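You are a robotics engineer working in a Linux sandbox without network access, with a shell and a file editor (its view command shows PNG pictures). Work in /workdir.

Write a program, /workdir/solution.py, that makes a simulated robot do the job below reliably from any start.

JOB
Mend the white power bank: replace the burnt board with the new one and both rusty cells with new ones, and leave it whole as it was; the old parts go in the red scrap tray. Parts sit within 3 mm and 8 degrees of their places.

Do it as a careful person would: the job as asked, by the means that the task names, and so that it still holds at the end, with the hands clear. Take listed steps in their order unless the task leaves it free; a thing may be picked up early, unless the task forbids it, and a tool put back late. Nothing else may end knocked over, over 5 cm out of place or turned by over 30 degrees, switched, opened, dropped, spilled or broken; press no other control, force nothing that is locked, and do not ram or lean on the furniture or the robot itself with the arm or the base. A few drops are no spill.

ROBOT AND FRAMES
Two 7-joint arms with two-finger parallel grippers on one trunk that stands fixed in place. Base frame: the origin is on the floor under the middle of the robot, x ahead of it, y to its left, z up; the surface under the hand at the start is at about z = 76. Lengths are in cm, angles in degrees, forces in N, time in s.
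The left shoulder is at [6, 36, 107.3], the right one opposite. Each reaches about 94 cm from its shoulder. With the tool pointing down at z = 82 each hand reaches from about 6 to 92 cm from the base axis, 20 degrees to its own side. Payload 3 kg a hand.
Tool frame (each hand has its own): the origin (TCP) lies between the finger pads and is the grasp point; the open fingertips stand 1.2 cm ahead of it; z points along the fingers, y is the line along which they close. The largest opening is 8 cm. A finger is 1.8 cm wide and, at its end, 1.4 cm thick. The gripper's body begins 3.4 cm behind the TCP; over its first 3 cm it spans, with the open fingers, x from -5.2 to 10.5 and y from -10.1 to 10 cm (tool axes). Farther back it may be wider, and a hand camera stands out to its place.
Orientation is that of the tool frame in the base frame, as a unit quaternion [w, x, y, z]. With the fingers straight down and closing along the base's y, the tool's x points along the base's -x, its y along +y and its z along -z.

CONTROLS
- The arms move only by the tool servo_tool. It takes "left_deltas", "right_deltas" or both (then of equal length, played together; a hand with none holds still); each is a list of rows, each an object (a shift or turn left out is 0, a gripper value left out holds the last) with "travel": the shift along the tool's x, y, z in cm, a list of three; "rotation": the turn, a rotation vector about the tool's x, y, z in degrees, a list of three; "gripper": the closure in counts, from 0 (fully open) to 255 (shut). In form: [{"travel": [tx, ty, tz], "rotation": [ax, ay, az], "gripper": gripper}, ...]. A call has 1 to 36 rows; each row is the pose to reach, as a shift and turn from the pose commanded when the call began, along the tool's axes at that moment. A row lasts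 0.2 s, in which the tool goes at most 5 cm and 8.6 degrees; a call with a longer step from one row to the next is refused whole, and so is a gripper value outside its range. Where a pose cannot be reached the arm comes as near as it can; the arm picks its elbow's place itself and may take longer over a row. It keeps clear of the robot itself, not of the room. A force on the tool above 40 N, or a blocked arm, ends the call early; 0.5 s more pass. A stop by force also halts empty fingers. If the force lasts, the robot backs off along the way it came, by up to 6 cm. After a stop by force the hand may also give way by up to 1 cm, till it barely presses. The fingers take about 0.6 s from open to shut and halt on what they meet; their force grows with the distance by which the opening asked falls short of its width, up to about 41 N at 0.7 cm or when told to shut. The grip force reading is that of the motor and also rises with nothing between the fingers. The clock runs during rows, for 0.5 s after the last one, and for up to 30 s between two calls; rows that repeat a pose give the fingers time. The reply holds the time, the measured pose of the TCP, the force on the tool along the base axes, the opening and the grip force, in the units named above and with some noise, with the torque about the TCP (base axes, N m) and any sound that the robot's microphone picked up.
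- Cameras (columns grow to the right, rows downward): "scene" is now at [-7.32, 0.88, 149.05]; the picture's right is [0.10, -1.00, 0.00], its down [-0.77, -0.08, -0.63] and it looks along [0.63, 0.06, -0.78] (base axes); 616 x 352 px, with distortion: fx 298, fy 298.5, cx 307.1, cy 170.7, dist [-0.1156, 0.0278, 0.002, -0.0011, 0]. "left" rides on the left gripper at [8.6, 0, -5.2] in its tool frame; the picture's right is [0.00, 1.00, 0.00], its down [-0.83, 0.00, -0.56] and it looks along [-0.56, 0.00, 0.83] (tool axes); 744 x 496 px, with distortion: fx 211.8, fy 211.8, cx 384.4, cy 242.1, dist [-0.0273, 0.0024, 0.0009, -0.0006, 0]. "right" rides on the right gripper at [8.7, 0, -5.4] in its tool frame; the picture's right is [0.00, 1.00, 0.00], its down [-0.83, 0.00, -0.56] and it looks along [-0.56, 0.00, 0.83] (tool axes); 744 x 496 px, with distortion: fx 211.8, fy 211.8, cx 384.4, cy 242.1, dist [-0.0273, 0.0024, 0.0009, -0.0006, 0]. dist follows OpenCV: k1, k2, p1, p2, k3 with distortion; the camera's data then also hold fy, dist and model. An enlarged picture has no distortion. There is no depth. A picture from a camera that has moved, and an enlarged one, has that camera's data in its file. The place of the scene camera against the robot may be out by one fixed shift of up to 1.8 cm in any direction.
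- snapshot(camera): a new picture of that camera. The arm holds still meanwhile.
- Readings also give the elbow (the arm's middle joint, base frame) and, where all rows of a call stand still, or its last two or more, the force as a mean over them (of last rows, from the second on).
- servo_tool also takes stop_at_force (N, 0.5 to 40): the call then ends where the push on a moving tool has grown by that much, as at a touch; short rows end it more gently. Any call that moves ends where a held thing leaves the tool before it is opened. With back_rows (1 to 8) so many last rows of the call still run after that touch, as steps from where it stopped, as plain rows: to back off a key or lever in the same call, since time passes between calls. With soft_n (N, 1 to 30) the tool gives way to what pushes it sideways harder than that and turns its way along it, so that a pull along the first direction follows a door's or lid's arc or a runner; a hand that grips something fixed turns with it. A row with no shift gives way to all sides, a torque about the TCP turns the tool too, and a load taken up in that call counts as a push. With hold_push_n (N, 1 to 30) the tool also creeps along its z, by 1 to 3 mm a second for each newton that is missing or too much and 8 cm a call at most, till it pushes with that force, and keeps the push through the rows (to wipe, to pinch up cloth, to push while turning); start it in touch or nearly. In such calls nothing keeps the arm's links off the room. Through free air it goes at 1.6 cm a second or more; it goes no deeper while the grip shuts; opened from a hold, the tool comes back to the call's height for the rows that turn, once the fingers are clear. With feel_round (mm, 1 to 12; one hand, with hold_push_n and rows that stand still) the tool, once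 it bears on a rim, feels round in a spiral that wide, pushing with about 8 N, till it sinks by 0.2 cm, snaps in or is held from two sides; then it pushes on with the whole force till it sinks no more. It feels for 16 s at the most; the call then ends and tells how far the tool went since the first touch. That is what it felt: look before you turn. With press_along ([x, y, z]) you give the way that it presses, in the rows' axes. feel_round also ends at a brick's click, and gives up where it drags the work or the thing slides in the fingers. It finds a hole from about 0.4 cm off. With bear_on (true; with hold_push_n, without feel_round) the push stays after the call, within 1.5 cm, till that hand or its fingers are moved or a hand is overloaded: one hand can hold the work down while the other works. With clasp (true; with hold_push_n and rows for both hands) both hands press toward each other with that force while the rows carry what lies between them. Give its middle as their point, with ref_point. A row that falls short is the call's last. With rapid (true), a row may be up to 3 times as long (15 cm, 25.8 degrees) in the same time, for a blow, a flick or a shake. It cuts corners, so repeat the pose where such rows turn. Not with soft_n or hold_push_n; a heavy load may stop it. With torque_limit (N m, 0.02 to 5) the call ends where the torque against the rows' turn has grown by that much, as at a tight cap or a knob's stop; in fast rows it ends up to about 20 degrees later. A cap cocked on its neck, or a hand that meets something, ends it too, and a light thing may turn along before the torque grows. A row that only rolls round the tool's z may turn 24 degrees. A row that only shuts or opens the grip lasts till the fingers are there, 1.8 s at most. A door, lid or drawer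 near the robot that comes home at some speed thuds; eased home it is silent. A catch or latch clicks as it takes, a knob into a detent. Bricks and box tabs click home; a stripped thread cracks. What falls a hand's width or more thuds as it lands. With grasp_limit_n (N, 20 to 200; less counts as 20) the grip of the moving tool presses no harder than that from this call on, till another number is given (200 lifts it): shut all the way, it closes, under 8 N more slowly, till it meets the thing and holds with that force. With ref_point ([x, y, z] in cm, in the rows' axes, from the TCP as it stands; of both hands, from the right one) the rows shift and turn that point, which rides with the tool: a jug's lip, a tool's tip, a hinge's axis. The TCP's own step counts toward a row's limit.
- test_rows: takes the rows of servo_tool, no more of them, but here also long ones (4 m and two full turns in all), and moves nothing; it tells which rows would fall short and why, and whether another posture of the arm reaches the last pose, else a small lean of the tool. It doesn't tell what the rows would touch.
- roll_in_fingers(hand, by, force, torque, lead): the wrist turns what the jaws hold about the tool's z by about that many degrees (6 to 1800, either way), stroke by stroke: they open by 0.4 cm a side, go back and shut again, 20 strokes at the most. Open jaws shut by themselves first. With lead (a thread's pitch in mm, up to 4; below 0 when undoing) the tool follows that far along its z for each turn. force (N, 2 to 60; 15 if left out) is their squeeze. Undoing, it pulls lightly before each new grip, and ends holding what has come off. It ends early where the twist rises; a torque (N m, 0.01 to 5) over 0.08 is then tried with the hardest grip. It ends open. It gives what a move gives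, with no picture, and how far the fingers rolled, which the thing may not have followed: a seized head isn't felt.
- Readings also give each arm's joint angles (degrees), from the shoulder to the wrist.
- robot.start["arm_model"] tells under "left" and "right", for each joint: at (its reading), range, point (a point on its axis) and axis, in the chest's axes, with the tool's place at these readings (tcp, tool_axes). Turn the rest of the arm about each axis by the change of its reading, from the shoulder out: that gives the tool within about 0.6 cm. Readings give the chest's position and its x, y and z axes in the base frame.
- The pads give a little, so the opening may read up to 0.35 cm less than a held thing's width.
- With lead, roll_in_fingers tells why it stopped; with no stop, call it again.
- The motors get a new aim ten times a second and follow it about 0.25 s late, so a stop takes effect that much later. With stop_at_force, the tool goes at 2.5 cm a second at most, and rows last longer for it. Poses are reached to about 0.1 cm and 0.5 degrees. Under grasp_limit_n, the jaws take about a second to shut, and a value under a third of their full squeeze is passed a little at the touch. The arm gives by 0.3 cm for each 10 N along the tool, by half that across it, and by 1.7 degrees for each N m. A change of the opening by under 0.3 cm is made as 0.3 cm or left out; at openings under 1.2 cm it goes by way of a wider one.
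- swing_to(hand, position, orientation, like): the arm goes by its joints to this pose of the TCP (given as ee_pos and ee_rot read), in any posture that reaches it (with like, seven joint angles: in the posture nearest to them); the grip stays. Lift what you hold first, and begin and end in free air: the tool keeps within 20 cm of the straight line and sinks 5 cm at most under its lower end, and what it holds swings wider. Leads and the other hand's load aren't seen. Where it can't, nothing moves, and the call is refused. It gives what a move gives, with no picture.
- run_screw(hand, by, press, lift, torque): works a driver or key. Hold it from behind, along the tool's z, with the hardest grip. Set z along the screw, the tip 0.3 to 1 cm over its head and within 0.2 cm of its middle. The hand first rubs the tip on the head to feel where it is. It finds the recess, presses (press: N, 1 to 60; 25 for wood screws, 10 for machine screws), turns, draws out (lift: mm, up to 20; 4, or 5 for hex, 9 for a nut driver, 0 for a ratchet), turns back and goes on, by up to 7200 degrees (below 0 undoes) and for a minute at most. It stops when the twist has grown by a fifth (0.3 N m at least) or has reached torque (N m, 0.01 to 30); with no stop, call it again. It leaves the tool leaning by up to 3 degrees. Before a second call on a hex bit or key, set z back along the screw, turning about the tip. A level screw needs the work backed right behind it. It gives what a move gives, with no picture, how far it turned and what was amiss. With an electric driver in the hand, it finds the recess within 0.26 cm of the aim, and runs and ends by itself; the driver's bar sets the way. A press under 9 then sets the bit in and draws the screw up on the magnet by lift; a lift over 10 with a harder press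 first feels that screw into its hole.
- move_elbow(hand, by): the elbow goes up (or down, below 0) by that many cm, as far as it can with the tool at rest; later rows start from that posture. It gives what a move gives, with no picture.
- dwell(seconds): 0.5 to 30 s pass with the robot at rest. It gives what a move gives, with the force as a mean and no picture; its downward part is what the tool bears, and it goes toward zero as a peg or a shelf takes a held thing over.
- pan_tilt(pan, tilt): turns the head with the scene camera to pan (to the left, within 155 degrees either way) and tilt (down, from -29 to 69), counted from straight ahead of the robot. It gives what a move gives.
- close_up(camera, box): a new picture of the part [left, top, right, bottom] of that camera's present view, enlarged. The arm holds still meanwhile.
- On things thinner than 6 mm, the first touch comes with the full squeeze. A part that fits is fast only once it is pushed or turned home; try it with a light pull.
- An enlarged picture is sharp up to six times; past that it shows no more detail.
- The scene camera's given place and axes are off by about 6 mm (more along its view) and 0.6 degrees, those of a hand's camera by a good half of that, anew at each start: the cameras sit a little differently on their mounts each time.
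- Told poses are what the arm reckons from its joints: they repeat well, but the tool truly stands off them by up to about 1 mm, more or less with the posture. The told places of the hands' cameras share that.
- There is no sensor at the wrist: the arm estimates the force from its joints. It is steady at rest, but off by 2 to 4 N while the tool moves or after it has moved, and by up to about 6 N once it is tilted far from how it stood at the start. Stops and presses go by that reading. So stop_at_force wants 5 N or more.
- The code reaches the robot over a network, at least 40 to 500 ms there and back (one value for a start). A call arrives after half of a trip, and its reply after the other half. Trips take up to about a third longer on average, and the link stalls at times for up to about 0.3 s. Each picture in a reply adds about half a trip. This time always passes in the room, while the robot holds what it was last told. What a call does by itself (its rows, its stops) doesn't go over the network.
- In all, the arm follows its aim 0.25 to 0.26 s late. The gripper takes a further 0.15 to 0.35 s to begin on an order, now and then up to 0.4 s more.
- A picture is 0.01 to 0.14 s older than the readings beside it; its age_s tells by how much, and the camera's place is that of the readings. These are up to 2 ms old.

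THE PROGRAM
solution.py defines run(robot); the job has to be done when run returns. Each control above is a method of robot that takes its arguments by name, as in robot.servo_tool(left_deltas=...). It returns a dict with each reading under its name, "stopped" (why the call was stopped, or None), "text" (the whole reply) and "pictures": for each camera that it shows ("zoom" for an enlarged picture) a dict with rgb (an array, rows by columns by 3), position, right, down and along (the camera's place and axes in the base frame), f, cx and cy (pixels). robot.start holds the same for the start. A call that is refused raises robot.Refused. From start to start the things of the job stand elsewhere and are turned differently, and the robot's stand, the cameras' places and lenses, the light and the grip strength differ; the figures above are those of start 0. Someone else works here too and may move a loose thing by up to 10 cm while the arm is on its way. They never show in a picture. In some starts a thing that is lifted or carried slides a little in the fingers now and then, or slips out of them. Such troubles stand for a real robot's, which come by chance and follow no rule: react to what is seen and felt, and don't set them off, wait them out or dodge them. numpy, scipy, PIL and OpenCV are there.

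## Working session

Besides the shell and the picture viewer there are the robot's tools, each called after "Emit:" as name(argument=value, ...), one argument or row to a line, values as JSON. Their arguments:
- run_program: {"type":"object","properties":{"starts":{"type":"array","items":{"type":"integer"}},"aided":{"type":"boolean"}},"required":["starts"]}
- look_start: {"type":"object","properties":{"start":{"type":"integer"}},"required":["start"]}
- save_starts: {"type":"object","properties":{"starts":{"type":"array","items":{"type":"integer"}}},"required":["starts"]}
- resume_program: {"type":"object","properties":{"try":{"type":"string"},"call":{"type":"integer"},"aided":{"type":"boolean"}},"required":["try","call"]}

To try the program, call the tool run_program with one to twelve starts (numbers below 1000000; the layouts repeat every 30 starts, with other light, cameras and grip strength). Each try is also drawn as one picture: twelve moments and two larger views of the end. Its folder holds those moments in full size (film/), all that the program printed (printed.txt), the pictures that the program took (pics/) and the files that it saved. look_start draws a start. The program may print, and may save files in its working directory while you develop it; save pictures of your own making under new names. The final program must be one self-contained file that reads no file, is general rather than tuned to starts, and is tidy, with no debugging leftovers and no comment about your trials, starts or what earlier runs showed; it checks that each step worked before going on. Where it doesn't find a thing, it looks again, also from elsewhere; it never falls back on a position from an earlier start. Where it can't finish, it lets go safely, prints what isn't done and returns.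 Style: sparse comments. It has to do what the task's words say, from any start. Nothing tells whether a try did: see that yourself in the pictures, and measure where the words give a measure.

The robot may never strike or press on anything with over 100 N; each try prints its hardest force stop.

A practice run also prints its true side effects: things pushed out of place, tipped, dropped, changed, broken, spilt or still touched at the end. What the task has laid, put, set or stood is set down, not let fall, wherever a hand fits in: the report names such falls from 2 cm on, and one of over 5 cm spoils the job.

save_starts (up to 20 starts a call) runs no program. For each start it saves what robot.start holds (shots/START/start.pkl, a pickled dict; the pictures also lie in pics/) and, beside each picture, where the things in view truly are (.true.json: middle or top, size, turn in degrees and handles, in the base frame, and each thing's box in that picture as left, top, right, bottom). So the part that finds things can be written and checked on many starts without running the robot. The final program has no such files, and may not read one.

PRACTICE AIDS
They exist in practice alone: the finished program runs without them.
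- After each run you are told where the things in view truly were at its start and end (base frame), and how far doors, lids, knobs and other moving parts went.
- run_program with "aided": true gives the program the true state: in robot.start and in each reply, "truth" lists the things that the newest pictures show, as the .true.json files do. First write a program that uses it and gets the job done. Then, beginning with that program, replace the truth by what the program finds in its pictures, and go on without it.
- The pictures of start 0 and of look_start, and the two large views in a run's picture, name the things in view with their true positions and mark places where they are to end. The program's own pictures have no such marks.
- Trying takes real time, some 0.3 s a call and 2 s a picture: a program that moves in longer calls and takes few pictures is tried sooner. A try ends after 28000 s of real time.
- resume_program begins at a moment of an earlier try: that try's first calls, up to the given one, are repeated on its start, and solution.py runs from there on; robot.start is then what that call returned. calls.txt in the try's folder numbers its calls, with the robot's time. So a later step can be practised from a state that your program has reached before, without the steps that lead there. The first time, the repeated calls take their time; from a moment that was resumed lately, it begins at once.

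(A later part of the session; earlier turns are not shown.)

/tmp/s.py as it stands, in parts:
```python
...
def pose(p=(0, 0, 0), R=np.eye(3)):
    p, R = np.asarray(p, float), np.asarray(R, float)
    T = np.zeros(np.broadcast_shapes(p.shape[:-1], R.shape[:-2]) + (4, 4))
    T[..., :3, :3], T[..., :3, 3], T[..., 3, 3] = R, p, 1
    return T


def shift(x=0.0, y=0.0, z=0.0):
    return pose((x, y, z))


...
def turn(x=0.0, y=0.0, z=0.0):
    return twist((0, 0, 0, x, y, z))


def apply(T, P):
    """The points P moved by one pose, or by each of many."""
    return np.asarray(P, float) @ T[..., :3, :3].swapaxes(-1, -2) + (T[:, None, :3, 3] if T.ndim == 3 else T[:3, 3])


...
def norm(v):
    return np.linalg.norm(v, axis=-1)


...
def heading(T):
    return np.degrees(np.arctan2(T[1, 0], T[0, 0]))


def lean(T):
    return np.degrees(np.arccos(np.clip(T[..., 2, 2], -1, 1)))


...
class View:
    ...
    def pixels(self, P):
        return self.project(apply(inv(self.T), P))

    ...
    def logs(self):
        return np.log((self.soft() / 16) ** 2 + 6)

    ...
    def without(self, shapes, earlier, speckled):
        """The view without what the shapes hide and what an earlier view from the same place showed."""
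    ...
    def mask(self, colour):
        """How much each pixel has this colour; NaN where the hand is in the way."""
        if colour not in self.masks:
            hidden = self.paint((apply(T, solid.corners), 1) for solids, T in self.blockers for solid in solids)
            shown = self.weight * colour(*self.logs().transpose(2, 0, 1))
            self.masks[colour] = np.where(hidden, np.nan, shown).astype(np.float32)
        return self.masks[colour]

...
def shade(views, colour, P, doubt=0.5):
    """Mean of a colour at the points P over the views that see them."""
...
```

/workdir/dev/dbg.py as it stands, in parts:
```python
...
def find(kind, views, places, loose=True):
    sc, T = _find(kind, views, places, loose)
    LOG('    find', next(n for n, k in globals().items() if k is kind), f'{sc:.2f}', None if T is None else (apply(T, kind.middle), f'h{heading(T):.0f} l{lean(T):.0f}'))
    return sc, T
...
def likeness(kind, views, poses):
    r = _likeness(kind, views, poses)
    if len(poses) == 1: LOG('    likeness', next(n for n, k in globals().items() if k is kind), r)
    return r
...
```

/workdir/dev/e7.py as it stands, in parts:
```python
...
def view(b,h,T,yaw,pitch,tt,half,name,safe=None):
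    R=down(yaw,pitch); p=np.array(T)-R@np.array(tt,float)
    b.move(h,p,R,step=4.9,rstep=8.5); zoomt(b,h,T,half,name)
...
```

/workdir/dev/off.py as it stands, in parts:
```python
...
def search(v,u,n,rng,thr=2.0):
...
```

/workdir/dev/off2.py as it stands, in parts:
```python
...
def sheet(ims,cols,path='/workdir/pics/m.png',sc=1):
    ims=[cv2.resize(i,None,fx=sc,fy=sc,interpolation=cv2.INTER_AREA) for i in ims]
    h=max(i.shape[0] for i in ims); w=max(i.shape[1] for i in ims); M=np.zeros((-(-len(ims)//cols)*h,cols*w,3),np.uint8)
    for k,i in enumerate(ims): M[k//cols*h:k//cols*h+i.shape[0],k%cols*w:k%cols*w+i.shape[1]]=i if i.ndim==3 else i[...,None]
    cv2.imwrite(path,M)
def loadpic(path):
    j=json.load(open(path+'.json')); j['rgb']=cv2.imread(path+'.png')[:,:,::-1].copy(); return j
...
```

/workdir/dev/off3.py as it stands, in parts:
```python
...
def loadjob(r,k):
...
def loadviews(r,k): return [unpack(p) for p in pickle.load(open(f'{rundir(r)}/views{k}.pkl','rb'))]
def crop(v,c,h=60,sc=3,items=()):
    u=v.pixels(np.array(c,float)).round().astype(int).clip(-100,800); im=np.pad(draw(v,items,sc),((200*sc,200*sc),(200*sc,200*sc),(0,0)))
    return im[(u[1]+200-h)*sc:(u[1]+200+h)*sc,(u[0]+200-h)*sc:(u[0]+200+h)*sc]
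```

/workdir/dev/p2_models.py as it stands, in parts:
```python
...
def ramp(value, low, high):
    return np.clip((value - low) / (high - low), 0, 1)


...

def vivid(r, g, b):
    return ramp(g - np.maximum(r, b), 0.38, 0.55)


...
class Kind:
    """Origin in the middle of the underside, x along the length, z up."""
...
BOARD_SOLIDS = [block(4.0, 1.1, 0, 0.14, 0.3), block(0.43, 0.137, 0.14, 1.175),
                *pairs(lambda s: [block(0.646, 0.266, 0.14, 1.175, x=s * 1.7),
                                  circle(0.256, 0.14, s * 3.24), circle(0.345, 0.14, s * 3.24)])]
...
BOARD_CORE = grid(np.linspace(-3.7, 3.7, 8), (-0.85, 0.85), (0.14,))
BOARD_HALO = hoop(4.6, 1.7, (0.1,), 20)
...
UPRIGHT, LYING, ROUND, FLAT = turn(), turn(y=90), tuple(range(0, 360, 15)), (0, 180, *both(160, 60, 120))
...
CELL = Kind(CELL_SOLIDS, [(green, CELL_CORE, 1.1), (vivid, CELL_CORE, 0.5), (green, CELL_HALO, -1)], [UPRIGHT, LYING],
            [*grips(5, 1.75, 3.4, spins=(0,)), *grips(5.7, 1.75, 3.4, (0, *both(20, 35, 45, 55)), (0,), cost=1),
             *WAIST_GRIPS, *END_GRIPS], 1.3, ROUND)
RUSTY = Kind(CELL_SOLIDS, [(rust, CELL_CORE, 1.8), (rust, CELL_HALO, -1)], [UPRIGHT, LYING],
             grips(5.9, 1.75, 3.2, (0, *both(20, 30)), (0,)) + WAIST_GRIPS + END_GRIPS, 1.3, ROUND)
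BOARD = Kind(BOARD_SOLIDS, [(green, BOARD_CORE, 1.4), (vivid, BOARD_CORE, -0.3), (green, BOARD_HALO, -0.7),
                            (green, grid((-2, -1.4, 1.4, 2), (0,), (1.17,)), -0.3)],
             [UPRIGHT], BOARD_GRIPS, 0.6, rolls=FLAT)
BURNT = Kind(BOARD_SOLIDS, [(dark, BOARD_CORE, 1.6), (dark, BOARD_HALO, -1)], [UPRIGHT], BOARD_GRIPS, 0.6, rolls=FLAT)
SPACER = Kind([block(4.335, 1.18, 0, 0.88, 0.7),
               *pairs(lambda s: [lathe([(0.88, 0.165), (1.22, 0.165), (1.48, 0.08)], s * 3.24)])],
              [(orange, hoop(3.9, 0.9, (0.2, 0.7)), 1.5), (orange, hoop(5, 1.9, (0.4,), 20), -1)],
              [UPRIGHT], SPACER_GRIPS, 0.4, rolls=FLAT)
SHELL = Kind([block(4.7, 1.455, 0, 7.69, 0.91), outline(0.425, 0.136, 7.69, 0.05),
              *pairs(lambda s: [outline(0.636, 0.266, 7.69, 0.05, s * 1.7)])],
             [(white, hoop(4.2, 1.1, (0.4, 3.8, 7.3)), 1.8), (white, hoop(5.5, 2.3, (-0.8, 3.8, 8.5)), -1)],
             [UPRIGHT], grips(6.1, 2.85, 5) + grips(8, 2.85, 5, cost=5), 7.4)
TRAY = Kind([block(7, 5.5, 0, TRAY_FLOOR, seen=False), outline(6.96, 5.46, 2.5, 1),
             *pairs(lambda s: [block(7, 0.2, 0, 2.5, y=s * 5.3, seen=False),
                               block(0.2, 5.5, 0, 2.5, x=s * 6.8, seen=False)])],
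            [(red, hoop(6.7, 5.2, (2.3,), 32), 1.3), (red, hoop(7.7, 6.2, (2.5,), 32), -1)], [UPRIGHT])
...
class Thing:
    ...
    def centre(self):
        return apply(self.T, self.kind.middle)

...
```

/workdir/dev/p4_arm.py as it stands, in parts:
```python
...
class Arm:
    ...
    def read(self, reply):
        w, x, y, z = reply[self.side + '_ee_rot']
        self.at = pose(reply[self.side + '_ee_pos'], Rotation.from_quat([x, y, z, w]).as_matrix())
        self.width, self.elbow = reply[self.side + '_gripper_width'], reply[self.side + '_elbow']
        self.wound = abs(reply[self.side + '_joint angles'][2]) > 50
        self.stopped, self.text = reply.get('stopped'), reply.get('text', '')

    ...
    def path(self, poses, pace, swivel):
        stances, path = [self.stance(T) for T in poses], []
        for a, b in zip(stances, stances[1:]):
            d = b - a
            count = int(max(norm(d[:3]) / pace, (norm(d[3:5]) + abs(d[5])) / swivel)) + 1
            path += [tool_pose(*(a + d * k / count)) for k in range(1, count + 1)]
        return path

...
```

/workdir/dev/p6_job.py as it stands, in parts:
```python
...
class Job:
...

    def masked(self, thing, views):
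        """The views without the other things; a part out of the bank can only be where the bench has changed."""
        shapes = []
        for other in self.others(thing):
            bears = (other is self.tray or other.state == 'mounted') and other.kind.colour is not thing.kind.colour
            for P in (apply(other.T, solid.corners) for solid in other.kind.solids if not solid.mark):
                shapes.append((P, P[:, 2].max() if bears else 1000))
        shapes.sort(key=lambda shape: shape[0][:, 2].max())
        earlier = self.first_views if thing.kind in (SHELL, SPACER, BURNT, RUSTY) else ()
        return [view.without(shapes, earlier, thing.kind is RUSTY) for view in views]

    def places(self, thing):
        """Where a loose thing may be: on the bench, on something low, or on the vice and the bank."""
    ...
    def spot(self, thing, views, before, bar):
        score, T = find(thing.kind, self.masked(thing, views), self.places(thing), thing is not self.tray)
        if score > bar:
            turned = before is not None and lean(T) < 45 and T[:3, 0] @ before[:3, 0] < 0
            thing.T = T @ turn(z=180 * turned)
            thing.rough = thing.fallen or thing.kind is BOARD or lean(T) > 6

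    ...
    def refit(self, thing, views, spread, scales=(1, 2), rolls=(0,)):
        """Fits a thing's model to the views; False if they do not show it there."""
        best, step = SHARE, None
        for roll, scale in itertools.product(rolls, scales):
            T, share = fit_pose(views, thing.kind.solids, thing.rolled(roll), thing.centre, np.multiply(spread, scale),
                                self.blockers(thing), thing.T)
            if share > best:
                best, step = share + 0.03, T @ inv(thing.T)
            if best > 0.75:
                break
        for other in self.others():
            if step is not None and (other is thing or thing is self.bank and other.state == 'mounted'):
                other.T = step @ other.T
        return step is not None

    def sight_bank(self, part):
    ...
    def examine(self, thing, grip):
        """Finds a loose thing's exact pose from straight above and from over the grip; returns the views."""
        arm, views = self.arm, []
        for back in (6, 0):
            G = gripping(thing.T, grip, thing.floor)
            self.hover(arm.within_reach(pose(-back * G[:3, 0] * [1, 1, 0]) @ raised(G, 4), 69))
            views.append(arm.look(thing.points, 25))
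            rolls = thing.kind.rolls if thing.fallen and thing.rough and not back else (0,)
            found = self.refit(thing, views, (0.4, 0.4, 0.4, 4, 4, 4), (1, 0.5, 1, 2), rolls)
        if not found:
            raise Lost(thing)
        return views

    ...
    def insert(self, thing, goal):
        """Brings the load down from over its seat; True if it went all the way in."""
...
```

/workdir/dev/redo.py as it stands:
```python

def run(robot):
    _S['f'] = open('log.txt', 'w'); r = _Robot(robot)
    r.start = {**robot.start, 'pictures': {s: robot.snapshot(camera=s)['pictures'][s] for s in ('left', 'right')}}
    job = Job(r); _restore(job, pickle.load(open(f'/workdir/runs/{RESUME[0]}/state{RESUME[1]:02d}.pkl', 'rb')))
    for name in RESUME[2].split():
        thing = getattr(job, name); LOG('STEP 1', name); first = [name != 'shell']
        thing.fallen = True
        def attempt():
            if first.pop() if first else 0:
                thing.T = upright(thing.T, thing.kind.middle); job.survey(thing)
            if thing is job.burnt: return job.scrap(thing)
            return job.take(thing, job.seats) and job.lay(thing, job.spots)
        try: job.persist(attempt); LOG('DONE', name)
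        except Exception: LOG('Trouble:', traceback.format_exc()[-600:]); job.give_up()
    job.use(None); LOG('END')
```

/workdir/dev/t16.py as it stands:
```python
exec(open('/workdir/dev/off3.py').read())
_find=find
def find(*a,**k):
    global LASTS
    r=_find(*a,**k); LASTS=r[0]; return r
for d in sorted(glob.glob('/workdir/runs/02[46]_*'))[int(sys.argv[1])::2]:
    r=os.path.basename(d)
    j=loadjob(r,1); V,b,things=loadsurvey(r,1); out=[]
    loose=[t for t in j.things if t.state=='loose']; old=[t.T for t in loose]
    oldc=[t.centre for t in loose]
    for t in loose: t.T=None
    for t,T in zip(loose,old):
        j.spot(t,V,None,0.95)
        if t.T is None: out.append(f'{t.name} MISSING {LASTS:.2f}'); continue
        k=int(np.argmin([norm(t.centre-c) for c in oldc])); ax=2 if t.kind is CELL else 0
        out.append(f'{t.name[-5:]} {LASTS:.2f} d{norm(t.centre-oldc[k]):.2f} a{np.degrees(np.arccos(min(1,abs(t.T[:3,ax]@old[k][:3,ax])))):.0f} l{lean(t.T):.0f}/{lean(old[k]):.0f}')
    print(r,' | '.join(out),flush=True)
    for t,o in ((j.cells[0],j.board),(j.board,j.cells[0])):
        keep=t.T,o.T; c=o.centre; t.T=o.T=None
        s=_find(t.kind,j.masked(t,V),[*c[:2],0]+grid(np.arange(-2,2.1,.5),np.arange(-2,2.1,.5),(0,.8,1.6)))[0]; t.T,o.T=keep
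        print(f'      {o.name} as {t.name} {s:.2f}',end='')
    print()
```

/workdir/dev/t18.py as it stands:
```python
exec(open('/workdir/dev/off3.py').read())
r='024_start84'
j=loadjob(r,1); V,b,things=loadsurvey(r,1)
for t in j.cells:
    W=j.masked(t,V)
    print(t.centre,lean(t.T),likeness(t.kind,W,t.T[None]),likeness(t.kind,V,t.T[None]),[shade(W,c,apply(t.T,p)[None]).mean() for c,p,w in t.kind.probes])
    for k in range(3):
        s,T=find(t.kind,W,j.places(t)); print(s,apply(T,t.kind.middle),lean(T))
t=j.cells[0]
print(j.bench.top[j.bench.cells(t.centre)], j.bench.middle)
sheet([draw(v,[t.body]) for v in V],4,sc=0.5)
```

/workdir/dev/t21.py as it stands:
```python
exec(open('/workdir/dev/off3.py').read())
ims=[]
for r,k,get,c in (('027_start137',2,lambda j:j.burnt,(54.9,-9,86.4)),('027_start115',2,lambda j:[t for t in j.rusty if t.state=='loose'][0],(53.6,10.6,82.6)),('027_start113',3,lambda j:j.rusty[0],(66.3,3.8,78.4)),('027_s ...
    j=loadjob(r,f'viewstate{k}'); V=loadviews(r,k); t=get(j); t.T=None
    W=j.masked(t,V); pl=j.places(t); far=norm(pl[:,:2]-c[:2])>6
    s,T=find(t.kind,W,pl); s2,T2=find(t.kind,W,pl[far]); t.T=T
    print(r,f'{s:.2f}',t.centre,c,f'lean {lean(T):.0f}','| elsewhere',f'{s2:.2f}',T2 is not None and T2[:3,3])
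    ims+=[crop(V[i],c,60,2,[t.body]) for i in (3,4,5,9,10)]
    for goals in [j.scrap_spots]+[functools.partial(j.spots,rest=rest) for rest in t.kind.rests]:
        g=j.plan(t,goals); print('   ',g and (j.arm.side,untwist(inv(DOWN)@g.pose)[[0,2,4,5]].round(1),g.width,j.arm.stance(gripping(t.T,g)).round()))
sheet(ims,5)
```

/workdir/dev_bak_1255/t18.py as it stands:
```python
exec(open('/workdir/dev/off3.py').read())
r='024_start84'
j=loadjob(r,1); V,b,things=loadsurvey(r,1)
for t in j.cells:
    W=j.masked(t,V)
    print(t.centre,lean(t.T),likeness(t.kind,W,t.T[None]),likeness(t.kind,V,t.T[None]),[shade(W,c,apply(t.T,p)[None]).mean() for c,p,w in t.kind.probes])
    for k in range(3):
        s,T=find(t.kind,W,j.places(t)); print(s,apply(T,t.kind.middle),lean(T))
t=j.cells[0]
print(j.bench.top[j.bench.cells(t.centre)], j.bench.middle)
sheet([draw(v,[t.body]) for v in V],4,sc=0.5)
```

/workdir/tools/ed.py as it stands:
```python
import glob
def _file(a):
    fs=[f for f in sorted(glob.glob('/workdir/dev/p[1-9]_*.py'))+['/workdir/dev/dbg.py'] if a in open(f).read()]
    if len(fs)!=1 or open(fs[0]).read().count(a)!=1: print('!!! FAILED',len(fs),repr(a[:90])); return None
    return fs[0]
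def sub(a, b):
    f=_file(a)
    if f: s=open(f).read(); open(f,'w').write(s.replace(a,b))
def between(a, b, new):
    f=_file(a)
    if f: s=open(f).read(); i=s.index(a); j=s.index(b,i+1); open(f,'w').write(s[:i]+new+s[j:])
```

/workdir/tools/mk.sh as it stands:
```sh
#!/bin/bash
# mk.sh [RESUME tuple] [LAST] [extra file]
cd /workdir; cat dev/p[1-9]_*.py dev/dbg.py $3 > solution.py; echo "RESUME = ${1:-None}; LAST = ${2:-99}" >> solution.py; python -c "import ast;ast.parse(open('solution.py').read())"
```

Emit:
resume_program(
  try="036_start200",
  call=259,
)

```text
start 200: the program ran to its end; ended at 946 s after 214 calls; force stops 0; side effects: none; picture: runs/037_start200/film.png
truly, at the start (base frame, cm): green cell middle [49.8, -27.2, 79.2], turned -166.0 degrees; green cell middle [59.9, -19.2, 79.2], turned -161.0 degrees; new board middle [40.7, -12.5, 76.8], turned 150.0 degrees; white outer shell middle [50.0, 1.0, 83.5], turned -90.0 degrees; burnt board middle [50.0, 1.0, 86.4], turned -90.0 degrees; scrap top [50.0, 19.5, 76.4], turned -90.0 degrees; new parts stand middle [49.2, -16.1, 76.7], turned -83.0 degrees; alcohol dish middle [69.0, -23.0, 84.4], slid to -0.0 (shut 0.0, open 0.7); alcohol dispenser middle [69.0, -23.0, 79.7], turned 90.0 degrees; blue bench vice middle [50.9, 1.0, 78.0], turned -90.0 degrees; glue tin lid middle [69.0, -13.0, 77.7], turned 90.0 degrees; tool pot middle [69.5, -3.8, 80.9], turned 90.0 degrees; tin of ultraviolet glue middle [69.0, -13.0, 77.0], turned 90.0 degrees; warming plate dial middle [68.0, 25.8, 79.1], turned to -90.0 degrees (shut -90.0, open 90.0); warming plate key middle [68.6, 20.2, 79.3], slid to -0.0 (shut 0.0, open 0.2); red scrap tray middle [50.0, 19.5, 77.2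], turned -90.0 degrees
truly, at the end (base frame, cm): green cell middle [49.8, -27.2, 79.2], turned -166.0 degrees; green cell middle [50.0, 2.1, 82.0], turned -90.0 degrees; green cell middle [59.9, -19.2, 79.2], turned -161.0 degrees; green cell middle [50.0, -2.1, 82.0], turned -90.0 degrees; orange cell spacer middle [54.3, 9.4, 76.7], turned -25.0 degrees; new board middle [51.6, 13.5, 78.4], turned -136.0 degrees; white outer shell middle [38.0, -15.0, 79.8], turned -90.0 degrees; burnt board middle [63.9, 12.6, 76.6], turned -165.0 degrees; rusty cell middle [50.0, 4.2, 82.0], turned -90.0 degrees; rusty cell middle [50.0, 0.0, 82.0], turned -90.0 degrees; scrap top [50.0, 19.5, 76.4], turned -90.0 degrees; ultraviolet lamp box key middle [68.7, 48.0, 77.9], slid to -0.0 (shut 0.0, open 0.2); ultraviolet box lid middle [75.1, 55.0, 82.1], turned to -0.0 degrees (shut 0.0, open 100.0); red scrap tray middle [50.0, 19.5, 77.2], turned -90.0 degrees; blue back cover middle [71.5, -45.1, 76.1], turned -2.0 degrees; alcohol dish middle [69.0, -23.0, 84.4], slid to -0.0 (shut 0.0, open 0.7)
truly, parts that move: alcohol dish slides from 0 (shut) to 7 (open) mm: -0 at the start, -0 to -0 on the way, -0 at the end; warming plate dial turns from -90 (shut) to 90 (open) degrees: -90 at the start, -90 to -90 on the way, -90 at the end; warming plate key slides from 0 (shut) to 2 (open) mm: -0 at the start, -0 to -0 on the way, -0 at the end; screen cleaner spray trigger turns from 0 (shut) to 20 (open) degrees: -0 at the start, -0 to -0 on the way, -0 at the end; cell charger key slides from 0 (shut) to 2 (open) mm: -0 at the start, -0 to -0 on the way, -0 at the end; ultraviolet lamp box key slides from 0 (shut) to 2 (open) mm: -0 at the start, -0 to -0 on the way,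 -0 at the end; ultraviolet box lid turns from 0 (shut) to 100 (open) degrees: -0 at the start, -0 to -0 on the way, -0 at the end
```

```bash
cd /workdir; cat > tools/rl.py <<'E'
import sys,re,glob
d=sorted(glob.glob(f'/workdir/runs/{sys.argv[1]}*'))[-1]; out=[]; fits=[]
def flush():
    if fits: out.append('   '+fits[0][0]+' '+fits[0][1]+' '+' '.join(f[2] for f in fits)+'  best '+max(fits,key=lambda f:f[4])[3]); fits.clear()
last=None
for l in open(d+'/log.txt'):
    m=re.search(r'\[(\d+) \d+s\] +(fit\d+) (\w+) v\d sp\S+ share (\S+) d .*at (.*) (h\S+) l(\S+)',l)
    if m:
        if m[1]!=last: flush()
        last=m[1]; fits.append((m[2],m[3],f'{m[4][1:]}/{float(m[7]):.0f}',m[2]+' '+re.sub(' +',' ',m[5])+' '+m[6],float(m[4]))); continue
    flush()
    if re.search('likeness|overviews|settled|swung|File|\^\^|~~|^\s*$',l): continue
    l=re.sub(r'^\[(\d+) \d+s\] *',r'@\1 ',l.rstrip()); l=re.sub(r' +',' ',l).replace('array','').replace('[ ','[')
    l=re.sub(r'stopped in (row \d+) \(\w+ hand\): the force on the tool changed by as much as was asked;.*?(\[)',r'touch \1 \2',l)
    if not out or out[-1]!=l[:170]: out.append(l[:170])
flush(); a,b=(int(x) for x in (sys.argv[2:4] or (0,80))); print('\n'.join(out[a:b])); print(len(out),'lines')
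E
python tools/rl.py 037
```

```text
@259 STEP 1 spacer
@285 find SPACER 1.37 (([54.63, 9.43, 76.85]), 'h-26 l2')
@285 find BOARD 0.47 (([68.99, 8.52, 77.69]), 'h-96 l13')
@311 find SPACER 1.35 (([54.53, 9.46, 76.93]), 'h-25 l9')
@311 find BOARD 0.46 (([68.92, 8.66, 77.78]), 'h-93 l12')
@337 find SPACER 1.34 (([54.47, 9.4 , 76.88]), 'h-24 l6')
@337 find BOARD 0.46 (([68.84, 8.53, 77.86]), 'h87 l13')
@363 find SPACER 1.35 (([54.63, 9.51, 76.87]), 'h-25 l5')
@363 find BOARD 0.47 (([68.87, 8.65, 77.86]), 'h-96 l14')
@363 Trouble: Traceback (most recent call last):
 try: job.persist(attempt); LOG('DONE', name)
 if attempt():
 thing.T = upright(thing.T, thing.kind.middle); job.survey(thing)
 raise Trouble(f'the {missing[0]} is not to be found')
<run_path>.Trouble: the new board is not to be found
@365 STEP 1 board
@365 Trouble:
 thing.T = upright(thing.T, thing.kind.middle); job.survey(thing)
 return pose(apply(T, point)) @ turn(z=heading(T)) @ pose(-np.as(point, float))
 return np.as(P, float) @ T[..., :3, :3].swapaxes(-1, -2) + (T[:, None, :3, 3] if T.ndim == 3 else T[:3, 3])
TypeError: 'NoneType' object is not subscriptable
@365 STEP 1 burnt
@391 find BURNT 1.25 (([64.03, 12.53, 76.59]), 'h14 l0')
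@391 find BOARD 0.48 (([68.88, 8.67, 77.88]), 'h85 l11')
@417 find BURNT 1.17 (([64.09, 12.54, 76.61]), 'h16 l0')
@417 find BOARD 0.47 (([68.94, 8.72, 77.78]), 'h87 l11')
@443 find BURNT 1.17 (([64.14, 12.52, 76.6 ]), 'h-165 l0')
@443 find BOARD 0.46 (([68.79, 8.55, 77.97]), 'h-92 l8')
@469 find BURNT 1.19 (([64.08, 12.57, 76.6 ]), 'h15 l0')
@469 find BOARD 0.47 (([68.73, 8.58, 78.01]), 'h-91 l9')
@469 Trouble: Traceback (most recent call last):
 try: job.persist(attempt); LOG('DONE', name)
 if attempt():
 thing.T = upright(thing.T, thing.kind.middle); job.survey(thing)
 raise Trouble(f'the {missing[0]} is not to be found')
<run_path>.Trouble: the new board is not to be found
@471 END
37 lines/workdir/tools/rl.py:12: SyntaxWarning: invalid escape sequence '\^'
  if re.search('likeness|overviews|settled|swung|File|\^\^|~~|^\s*$',l): continue
```

```bash
cd /workdir && sed -i "s/re.search('likeness/re.search(r'likeness/" tools/rl.py && cat dev/off3.py | head -60 && python - <<'E'
import sys; sys.path.insert(0,'dev')
exec(open('dev/off3.py').read())
V=loadviews('037_start200',1) if 'loadviews' in globals() else None
print(type(V),len(V))
E
```

```text
import sys,json,glob,pickle,time,os
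exec(open('/workdir/dev/off2.py').read())
KINDS={n:k for n,k in list(globals().items()) if isinstance(k,Kind)}
def sol(n): return KINDS[n].solids if isinstance(n,str) else fingers(n)
def unpack(p):
    return View({**p,'rgb':cv2.imdecode(p['jpg'],1)},p['T'],[(sol(n),t) for n,t in p['blockers']])
def rundir(r): return glob.glob(f'/workdir/runs/{r}')[0] if '_' in r else sorted(glob.glob(f'/workdir/runs/*_start{r}'))[-1]
def loadsurvey(r,k=1):
    V,corner,th=pickle.load(open(f'{rundir(r)}/survey{k}.pkl','rb'))
    return [unpack(p) for p in V],Bench(corner+Bench.STEP*np.array(Bench.SHAPE)/2),[Thing(n,KINDS[k],s,None,T) for n,k,T,s in th]
def loadfit(r,k):
    V,name,T,centre,spread,bl,axes,T1=pickle.load(open(f'{rundir(r)}/fit{k:03d}.pkl','rb'))
    return [unpack(p) for p in V],KINDS[name].solids,T,centre,spread,[(sol(n),t) for n,t in bl],axes,T1
def showmap(b,things=()):
    H=np.maximum(b.clutter,BENCH-1)
    im=cv2.applyColorMap(((H-BENCH+1)*15).clip(0,255).astype(np.uint8),cv2.COLORMAP_TURBO)
    im[b.bare&(H<BENCH)]=(60,80,100)
    for t in things: im[b.cells(t.points)]=255
    return im
class FakeRobot:
    Refused=ValueError
    def __init__(s):
        s.start=pickle.load(open('/workdir/shots/0/start.pkl','rb'))
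    def test_rows(s,**k): return {'text':''}
def loadjob(r,k):
    st=pickle.load(open(f'{rundir(r)}/'+(k if isinstance(k,str) else f'state{k:02d}')+'.pkl','rb')); job=Job(FakeRobot())
    for t,d in zip(job.things,st['things']): t.__dict__.update(d); t.kind=KINDS[d['kind']]
    job.bench=Bench.__new__(Bench); job.bench.__dict__.update(st['bench']); job.rusty=[job.slots[k] for k in st['rusty']]; job.litter,job.old_traces=st['litter'],st['traces']
    job.first_views=[unpack(p) for p in st['first']]
    for a,(m,tm,aim,lens) in zip(job.arms,st['arms']):
        a.mount,a.told_mount,a.aim,a.lens=m,tm,aim,lens; a.at=aim
        if a.side==st['arm']: job.arm=a
    def use(arm): job.arm=arm
    job.use=use
    return job
def loadviews(r,k): return [unpack(p) for p in pickle.load(open(f'{rundir(r)}/views{k}.pkl','rb'))]
def crop(v,c,h=60,sc=3,items=()):
    u=v.pixels(np.array(c,float)).round().astype(int).clip(-100,800); im=np.pad(draw(v,items,sc),((200*sc,200*sc),(200*sc,200*sc),(0,0)))
    return im[(u[1]+200-h)*sc:(u[1]+200+h)*sc,(u[0]+200-h)*sc:(u[0]+200+h)*sc]
<class 'list'> 12
```

```bash
cd /workdir && grep -A8 "^def sheet" dev/off2.py; python - <<'E'
exec(open('dev/off3.py').read())
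V=loadviews('037_start200',1)
ims=[crop(v,(53,12,77.5),45,3) for v in V[:12]]
cv2.imwrite('pics/m.png',np.vstack([np.hstack(ims[i:i+4]) for i in (0,4,8)])[:,:,:])
E
```

```text
def sheet(ims,cols,path='/workdir/pics/m.png',sc=1):
    ims=[cv2.resize(i,None,fx=sc,fy=sc,interpolation=cv2.INTER_AREA) for i in ims]
    h=max(i.shape[0] for i in ims); w=max(i.shape[1] for i in ims); M=np.zeros((-(-len(ims)//cols)*h,cols*w,3),np.uint8)
    for k,i in enumerate(ims): M[k//cols*h:k//cols*h+i.shape[0],k%cols*w:k%cols*w+i.shape[1]]=i if i.ndim==3 else i[...,None]
    cv2.imwrite(path,M)
def loadpic(path):
    j=json.load(open(path+'.json')); j['rgb']=cv2.imread(path+'.png')[:,:,::-1].copy(); return j
def truths(s):
    seen={}
```

View /workdir/pics/m.png

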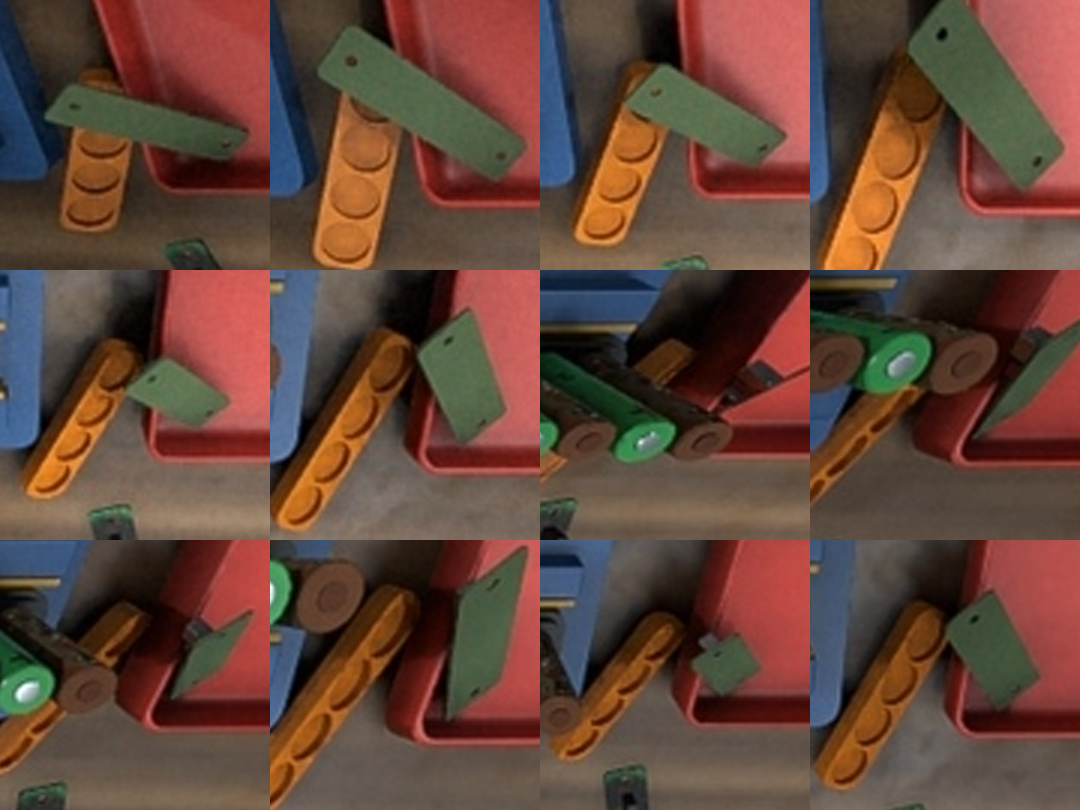

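```bash
cd /workdir && cat > dev/t25.py <<'E'
exec(open('/workdir/dev/off3.py').read())
job=loadjob('037_start200','viewstate1'); V=loadviews('037_start200',1); th=job.board; th.T=None
M=job.masked(th,V)
c=np.array([51.6,13.5,78.4])
P=job.places(th); s=shade(M,green,P+(0,0,76.14),2); print(len(P),(s>0.3).sum(),((s>0.3)&(norm(P[:,:2]-c[:2])<5)).sum())
near=P[norm(P[:,:2]-c[:2])<5]
for k in range(3):
    sc,T=find(BOARD,M,near); print(sc,apply(T,BOARD.middle),heading(T),lean(T))
for name,VV in (('masked',M),('plain',V)):
    best=max((likeness(BOARD,VV,(shift(*c)@turn(z=-136)@turn(y=a)@turn(x=180+b)@pose(-BOARD.middle))[None])[0],a,b) for a in range(-45,46,3) for b in range(-30,31,5)); print(name,best)
    T=shift(*c)@turn(z=-136)@turn(y=best[1])@turn(x=180+best[2])@pose(-BOARD.middle)
    print([round(float(shade(VV,col,apply(T,p),2).mean()),2) for col,p,w in BOARD.probes])
print([(t.name,None if t.T is None else (t.centre.round(1),round(lean(t.T)))) for t in job.things if t.state=='loose'])
E
python dev/t25.py
```

```text
93579 486 60
0.4299121295696767 [52.052 13.458 79.93 ] 43.29216826844829 53.610980642856894
0.46370041111686977 [52.071 13.891 79.379] 42.29137235529751 45.626619482520546
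0.4597672573751805 [51.979 13.535 79.732] -132.1744754971543 49.34387472334144
masked (np.float64(0.31406656468951943), -45, -25)
[0.36, 0.0, 0.05, 0.51]
plain (np.float64(0.32802030203213983), -45, -30)
[0.39, 0.0, 0.11, 0.48]
[('shell', (array([ 38. , -15. ,  79.8]), 0)), ('burnt board', (array([64. , 12.5, 76.6]), 1)), ('spacer', (array([54.3,  9.4, 76.7]), 0)), ('scrap tray', (array([50. , 19.6, 77.2]), 0)), ('new cell', (array([ 49.7, -27.3,  79.4]), 0)), ('new cell', (array([ 59.9, -19.3,  79.2]), 1)), ('new board', None)]
```

```bash
cd /workdir && cat >> dev/t25.py <<'E'
ims=[]
for v in V[:6]+V[9:12:2]:
    u=v.pixels(c).round().astype(int); m=v.mask(green)[u[1]-40:u[1]+40,u[0]-40:u[0]+40]
    print(v.rgb[u[1],u[0]],v.logs()[u[1],u[0]].round(2),v.mask(green)[u[1],u[0]])
    ims.append(np.hstack([crop(v,c,40,2,[(BOARD.solids,find(BOARD,M,near)[1])]),cv2.resize(np.dstack([np.nan_to_num(m)*255]*3).astype(np.uint8),None,fx=2,fy=2)]))
sheet(ims,3)
E
python dev/t25.py | tail -8
```

```text
[69 86 59] [4.35 4.54 4.21] 0.8343708
[ 89 104  76] [4.54 4.7  4.39] 0.6539889
[ 90 112  77] [4.58 4.77 4.43] 0.8047901
[77 95 66] [4.43 4.62 4.28] 0.8197936
[100 121  88] [4.65 4.83 4.52] 0.7957246
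[ 85 106  73] [4.53 4.73 4.39] 0.890775
[73 91 68] [4.38 4.58 4.31] 0.8817712
[63 79 56] [4.25 4.45 4.15] 0.87319654
```

View /workdir/pics/m.png

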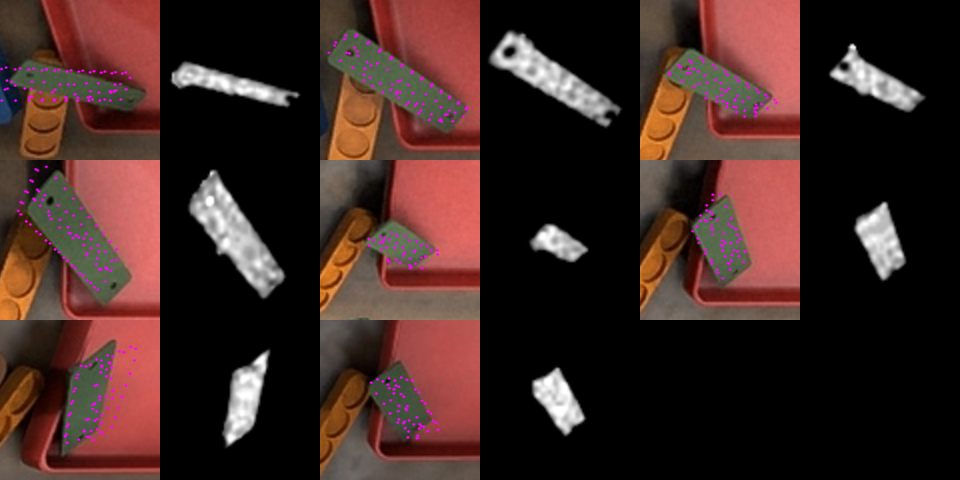

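```bash
cd /workdir && ls runs/036_start181/pics | tail -8; python - <<'E'
exec(open('dev/off3.py').read())
ims=[]
for r,call,c in (('181',125,(53.7,16.2,76.6)),('181',193,(48.1,-5.6,76.7)),('186',198,(68.7,-12.8,76.6)),('186',167,(57.3,6.5,78.8))):
    fs=sorted(glob.glob(f'runs/036_start{r}/pics/*.png')); 
    fs=[f for f in fs if 'zoom' not in f and 'scene' not in f]
    best=None
    for f in fs:
        j=json.load(open(f[:-4]+'.true.json')) if os.path.exists(f[:-4]+'.true.json') else None
        if j and any(norm(np.array(t['centre'])-c)<0.2 for t in j['things']): best=best or f
    print(best,len(fs))
    if best:
        v=View(loadpic(best[:-4])); ims.append(crop(v,c,40,4)); u=v.pixels(np.array(c)).round().astype(int); print(v.rgb[u[1],u[0]])
if ims: sheet(ims,4)
E
```

```text
202_right.json
202_right.png
208_zoom.json
208_zoom.png
210_zoom.json
210_zoom.png
225_right.json
225_right.png
None 9
None 9
None 8
None 8
```

```bash
cd /workdir && python - <<'E'
exec(open('dev/off3.py').read())
ims=[]
for r,ks,c in (('181',(-3,),(53.7,16.2,76.6)),('181',(-1,),(48.1,-5.6,76.7)),('186',(-1,),(68.7,-12.8,76.6)),('186',(-2,),(57.3,6.5,78.8))):
    fs=sorted(glob.glob(f'runs/036_start{r}/pics/*.png')); fs=[f for f in fs if 'zoom' not in f and 'scene' not in f]
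    for f in (fs[ks[0]],fs[-1]):
        v=View(loadpic(f[:-4])); ims.append(crop(v,c,32,4)); u=v.pixels(np.array(c)).round().astype(int); print(f,v.rgb[u[1],u[0]])
sheet(ims,4)
E
```

```text
runs/036_start181/pics/170_left.png [43 38 38]
runs/036_start181/pics/225_right.png [33 30 28]
runs/036_start181/pics/225_right.png [75 91 67]
runs/036_start181/pics/225_right.png [75 91 67]
runs/036_start186/pics/229_right.png [107 125  84]
runs/036_start186/pics/229_right.png [107 125  84]
runs/036_start186/pics/195_left.png [201 112  34]
runs/036_start186/pics/229_right.png [218 122  42]
```

View /workdir/pics/m.png

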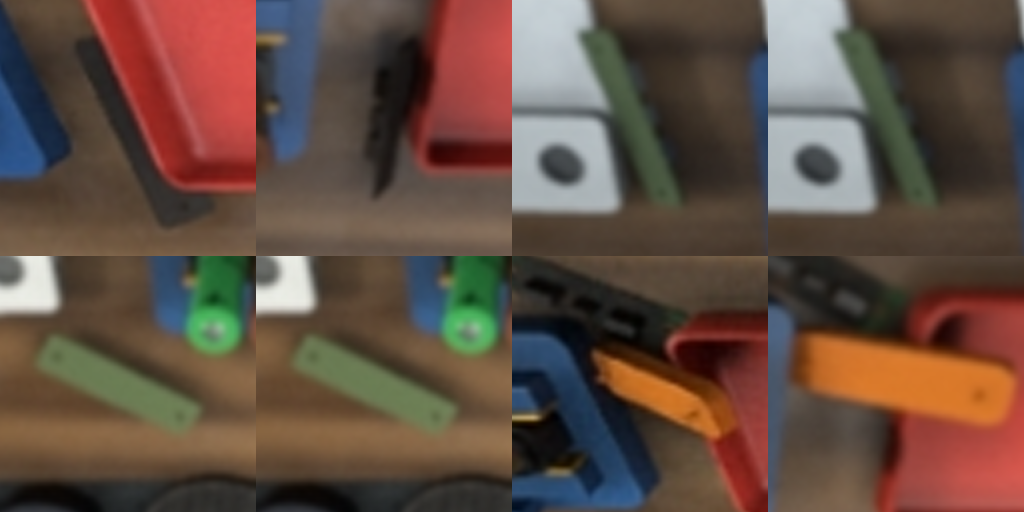

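```bash
cd /workdir && python - <<'E'
exec(open('tools/ed.py').read())
sub('''def vivid(r, g, b):''','''def olive(r, g, b):
    return ramp(g - np.maximum(r, b), 0.02, 0.12)


def vivid(r, g, b):''')
sub('''BURNT = Kind(BOARD_SOLIDS,''','''BOARD_BACK = Kind(BOARD_SOLIDS, [(olive, BOARD_CORE * (0.95, 0.7, 1), 1.3), (green, BOARD_HALO, -1),
                                 (vivid, BOARD_CORE, -0.5)], [UPRIGHT])
BURNT = Kind(BOARD_SOLIDS,''')
sub('''        score, T = find(thing.kind, self.masked(thing, views), self.places(thing), thing is not self.tray)
''','''        views, places = self.masked(thing, views), self.places(thing)
        looks = (BOARD, BOARD_BACK) if thing.fallen and thing.kind is BOARD else (thing.kind,)
        score, T = max((find(look, views, places, thing is not self.tray) for look in looks), key=lambda pair: pair[0])
''')
sub('''        """Fits a thing's model to the views; False if they do not show it there."""''','''        """Fits a thing's model to the views; returns the share of its edges that they show, 0 if too few."""''')
sub('''        return step is not None
''','''        return 0 if step is None else best
''')
sub('''            rolls = thing.kind.rolls if thing.fallen and thing.rough and not back else (0,)
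            found = self.refit(thing, views, (0.4, 0.4, 0.4, 4, 4, 4), (1, 0.5, 1, 2), rolls)
        if not found:
''','''            share = self.refit(thing, views, spread, (1, 0.5, 1, 2))
        if share < 0.68 and thing.fallen and thing.rough:
            share = self.refit(thing, views, spread, rolls=thing.kind.rolls) or share
        if not share:
''')
sub('''        arm, views = self.arm, []
        for back in (6, 0):''','''        arm, views, spread = self.arm, [], (0.4, 0.4, 0.4, 4, 4, 4)
        for back in (6, 0):''')
E
sed -i 's/    sc,T=find(BOARD,M,near)/    sc,T=find(BOARD_BACK,M,P)/' dev/t25.py; python dev/t25.py | head -4
```

```text
93579 486 60
1.0525487407607597 [68.858  6.836 77.604] -86.35332801265177 9.88649690145591
1.0541380227247932 [68.687  6.72  77.736] -81.82753445177343 11.004424165098788
1.0526146356941362 [68.631  6.756 77.815] 94.88705040904418 11.282062448916028
```

```bash
cd /workdir && python - <<'E'
exec(open('tools/ed.py').read())
sub('''        views, places = self.masked(thing, views), self.places(thing)
        looks = (BOARD, BOARD_BACK) if thing.fallen and thing.kind is BOARD else (thing.kind,)
        score, T = max((find(look, views, places, thing is not self.tray) for look in looks), key=lambda pair: pair[0])
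''','''        looks = (BOARD, BOARD_BACK) if thing.fallen and thing.kind is BOARD else (thing.kind,)
        finds = [find(look, self.masked(thing, look, views), self.places(thing), look is not TRAY) for look in looks]
        score, T = max(finds, key=lambda pair: pair[0])
''')
sub('''    def masked(self, thing, views):''','''    def masked(self, thing, look, views):''')
sub('''        earlier = self.first_views if thing.kind in (SHELL, SPACER, BURNT, RUSTY) else ()
        return [view.without(shapes, earlier, thing.kind is RUSTY) for view in views]''','''        earlier = () if look in (TRAY, CELL, BOARD) else self.first_views
        return [view.without(shapes, earlier, look is RUSTY) for view in views]''')
E
sed -i 's/job.masked(th,V)/job.masked(th,BOARD_BACK,V)/' dev/t25.py; python dev/t25.py | head -4; grep -ln "masked(" dev/t*.py
```

```text
93579 63 60
1.08344752948954 [51.921 13.65  79.142] -135.50244815055945 39.77757082218758
1.0924556354911605 [51.953 13.578 79.112] 43.612358887947686 39.00762373267632
1.0942059571603682 [51.896 13.594 79.131] -135.57671021981864 38.163461432483025
dev/t16.py
dev/t18.py
dev/t21.py
dev/t25.py
```

```bash
cd /workdir && sed -i -E 's/masked\((\w+), ?(\w+)\)/masked(\1,\1.kind,\2)/' dev/t16.py dev/t18.py dev/t21.py; tools/mk.sh "('036_start200',23,'board spacer burnt')" 99 dev/redo.py; sed -i 's/^        thing.fallen = True$/        job.board.fallen = job.spacer.fallen = job.burnt.fallen = True/' dev/redo.py; sed -i 's/job.board.fallen = job.spacer.fallen = job.burnt.fallen = True/thing.fallen = True/' dev/redo.py; grep -n "fallen" dev/redo.py
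```

```text
8:        thing.fallen = True
```

Emit:
resume_program(
  try="036_start200",
  call=259,
)

```text
start 200: the program ran to its end; ended at 1000 s after 232 calls; force stops 0; side effects: none; picture: runs/038_start200/film.png
truly, at the start (base frame, cm): green cell middle [49.8, -27.2, 79.2], turned -166.0 degrees; green cell middle [59.9, -19.2, 79.2], turned -161.0 degrees; new board middle [40.7, -12.5, 76.8], turned 150.0 degrees; white outer shell middle [50.0, 1.0, 83.5], turned -90.0 degrees; burnt board middle [50.0, 1.0, 86.4], turned -90.0 degrees; scrap top [50.0, 19.5, 76.4], turned -90.0 degrees; new parts stand middle [49.2, -16.1, 76.7], turned -83.0 degrees; alcohol dish middle [69.0, -23.0, 84.4], slid to -0.0 (shut 0.0, open 0.7); alcohol dispenser middle [69.0, -23.0, 79.7], turned 90.0 degrees; blue bench vice middle [50.9, 1.0, 78.0], turned -90.0 degrees; glue tin lid middle [69.0, -13.0, 77.7], turned 90.0 degrees; tool pot middle [69.5, -3.8, 80.9], turned 90.0 degrees; tin of ultraviolet glue middle [69.0, -13.0, 77.0], turned 90.0 degrees; warming plate dial middle [68.0, 25.8, 79.1], turned to -90.0 degrees (shut -90.0, open 90.0); warming plate key middle [68.6, 20.2, 79.3], slid to -0.0 (shut 0.0, open 0.2); red scrap tray middle [50.0, 19.5, 77.2], turned -90.0 degrees
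truly, at the end (base frame, cm): green cell middle [49.8, -27.2, 79.2], turned -166.0 degrees; green cell middle [50.0, 2.1, 82.0], turned -90.0 degrees; green cell middle [59.9, -19.2, 79.2], turned -161.0 degrees; green cell middle [50.0, -2.1, 82.0], turned -90.0 degrees; orange cell spacer middle [54.3, 9.4, 76.7], turned -25.0 degrees; new board middle [36.0, 5.0, 76.6], turned -90.0 degrees; white outer shell middle [38.0, -15.0, 79.8], turned -90.0 degrees; burnt board middle [50.0, 17.5, 77.0], turned 0.0 degrees; rusty cell middle [50.0, 4.2, 82.0], turned -90.0 degrees; rusty cell middle [50.0, 0.0, 82.0], turned -90.0 degrees; scrap top [50.0, 19.5, 76.4], turned -90.0 degrees; ultraviolet lamp box key middle [68.7, 48.0, 77.9], slid to -0.0 (shut 0.0, open 0.2); ultraviolet box lid middle [75.1, 55.0, 82.1], turned to -0.0 degrees (shut 0.0, open 100.0); red scrap tray middle [50.0, 19.5, 77.2], turned -90.0 degrees; blue back cover middle [71.5, -45.1, 76.1], turned -2.0 degrees; alcohol dish middle [69.0, -23.0, 84.4], slid to -0.0 (shut 0.0, open 0.7)
truly, parts that move: alcohol dish slides from 0 (shut) to 7 (open) mm: -0 at the start, -0 to -0 on the way, -0 at the end; warming plate dial turns from -90 (shut) to 90 (open) degrees: -90 at the start, -90 to -90 on the way, -90 at the end; warming plate key slides from 0 (shut) to 2 (open) mm: -0 at the start, -0 to -0 on the way, -0 at the end; cell charger key slides from 0 (shut) to 2 (open) mm: -0 at the start, -0 to -0 on the way, -0 at the end; ultraviolet lamp box key slides from 0 (shut) to 2 (open) mm: -0 at the start, -0 to -0 on the way, -0 at the end; screen cleaner spray trigger turns from 0 (shut) to 20 (open) degrees: -0 at the start, -0 to -0 on the way, -0 at the end; ultraviolet box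 lid turns from 0 (shut) to 100 (open) degrees: -0 at the start, -0 to -0 on the way, -0 at the end
```

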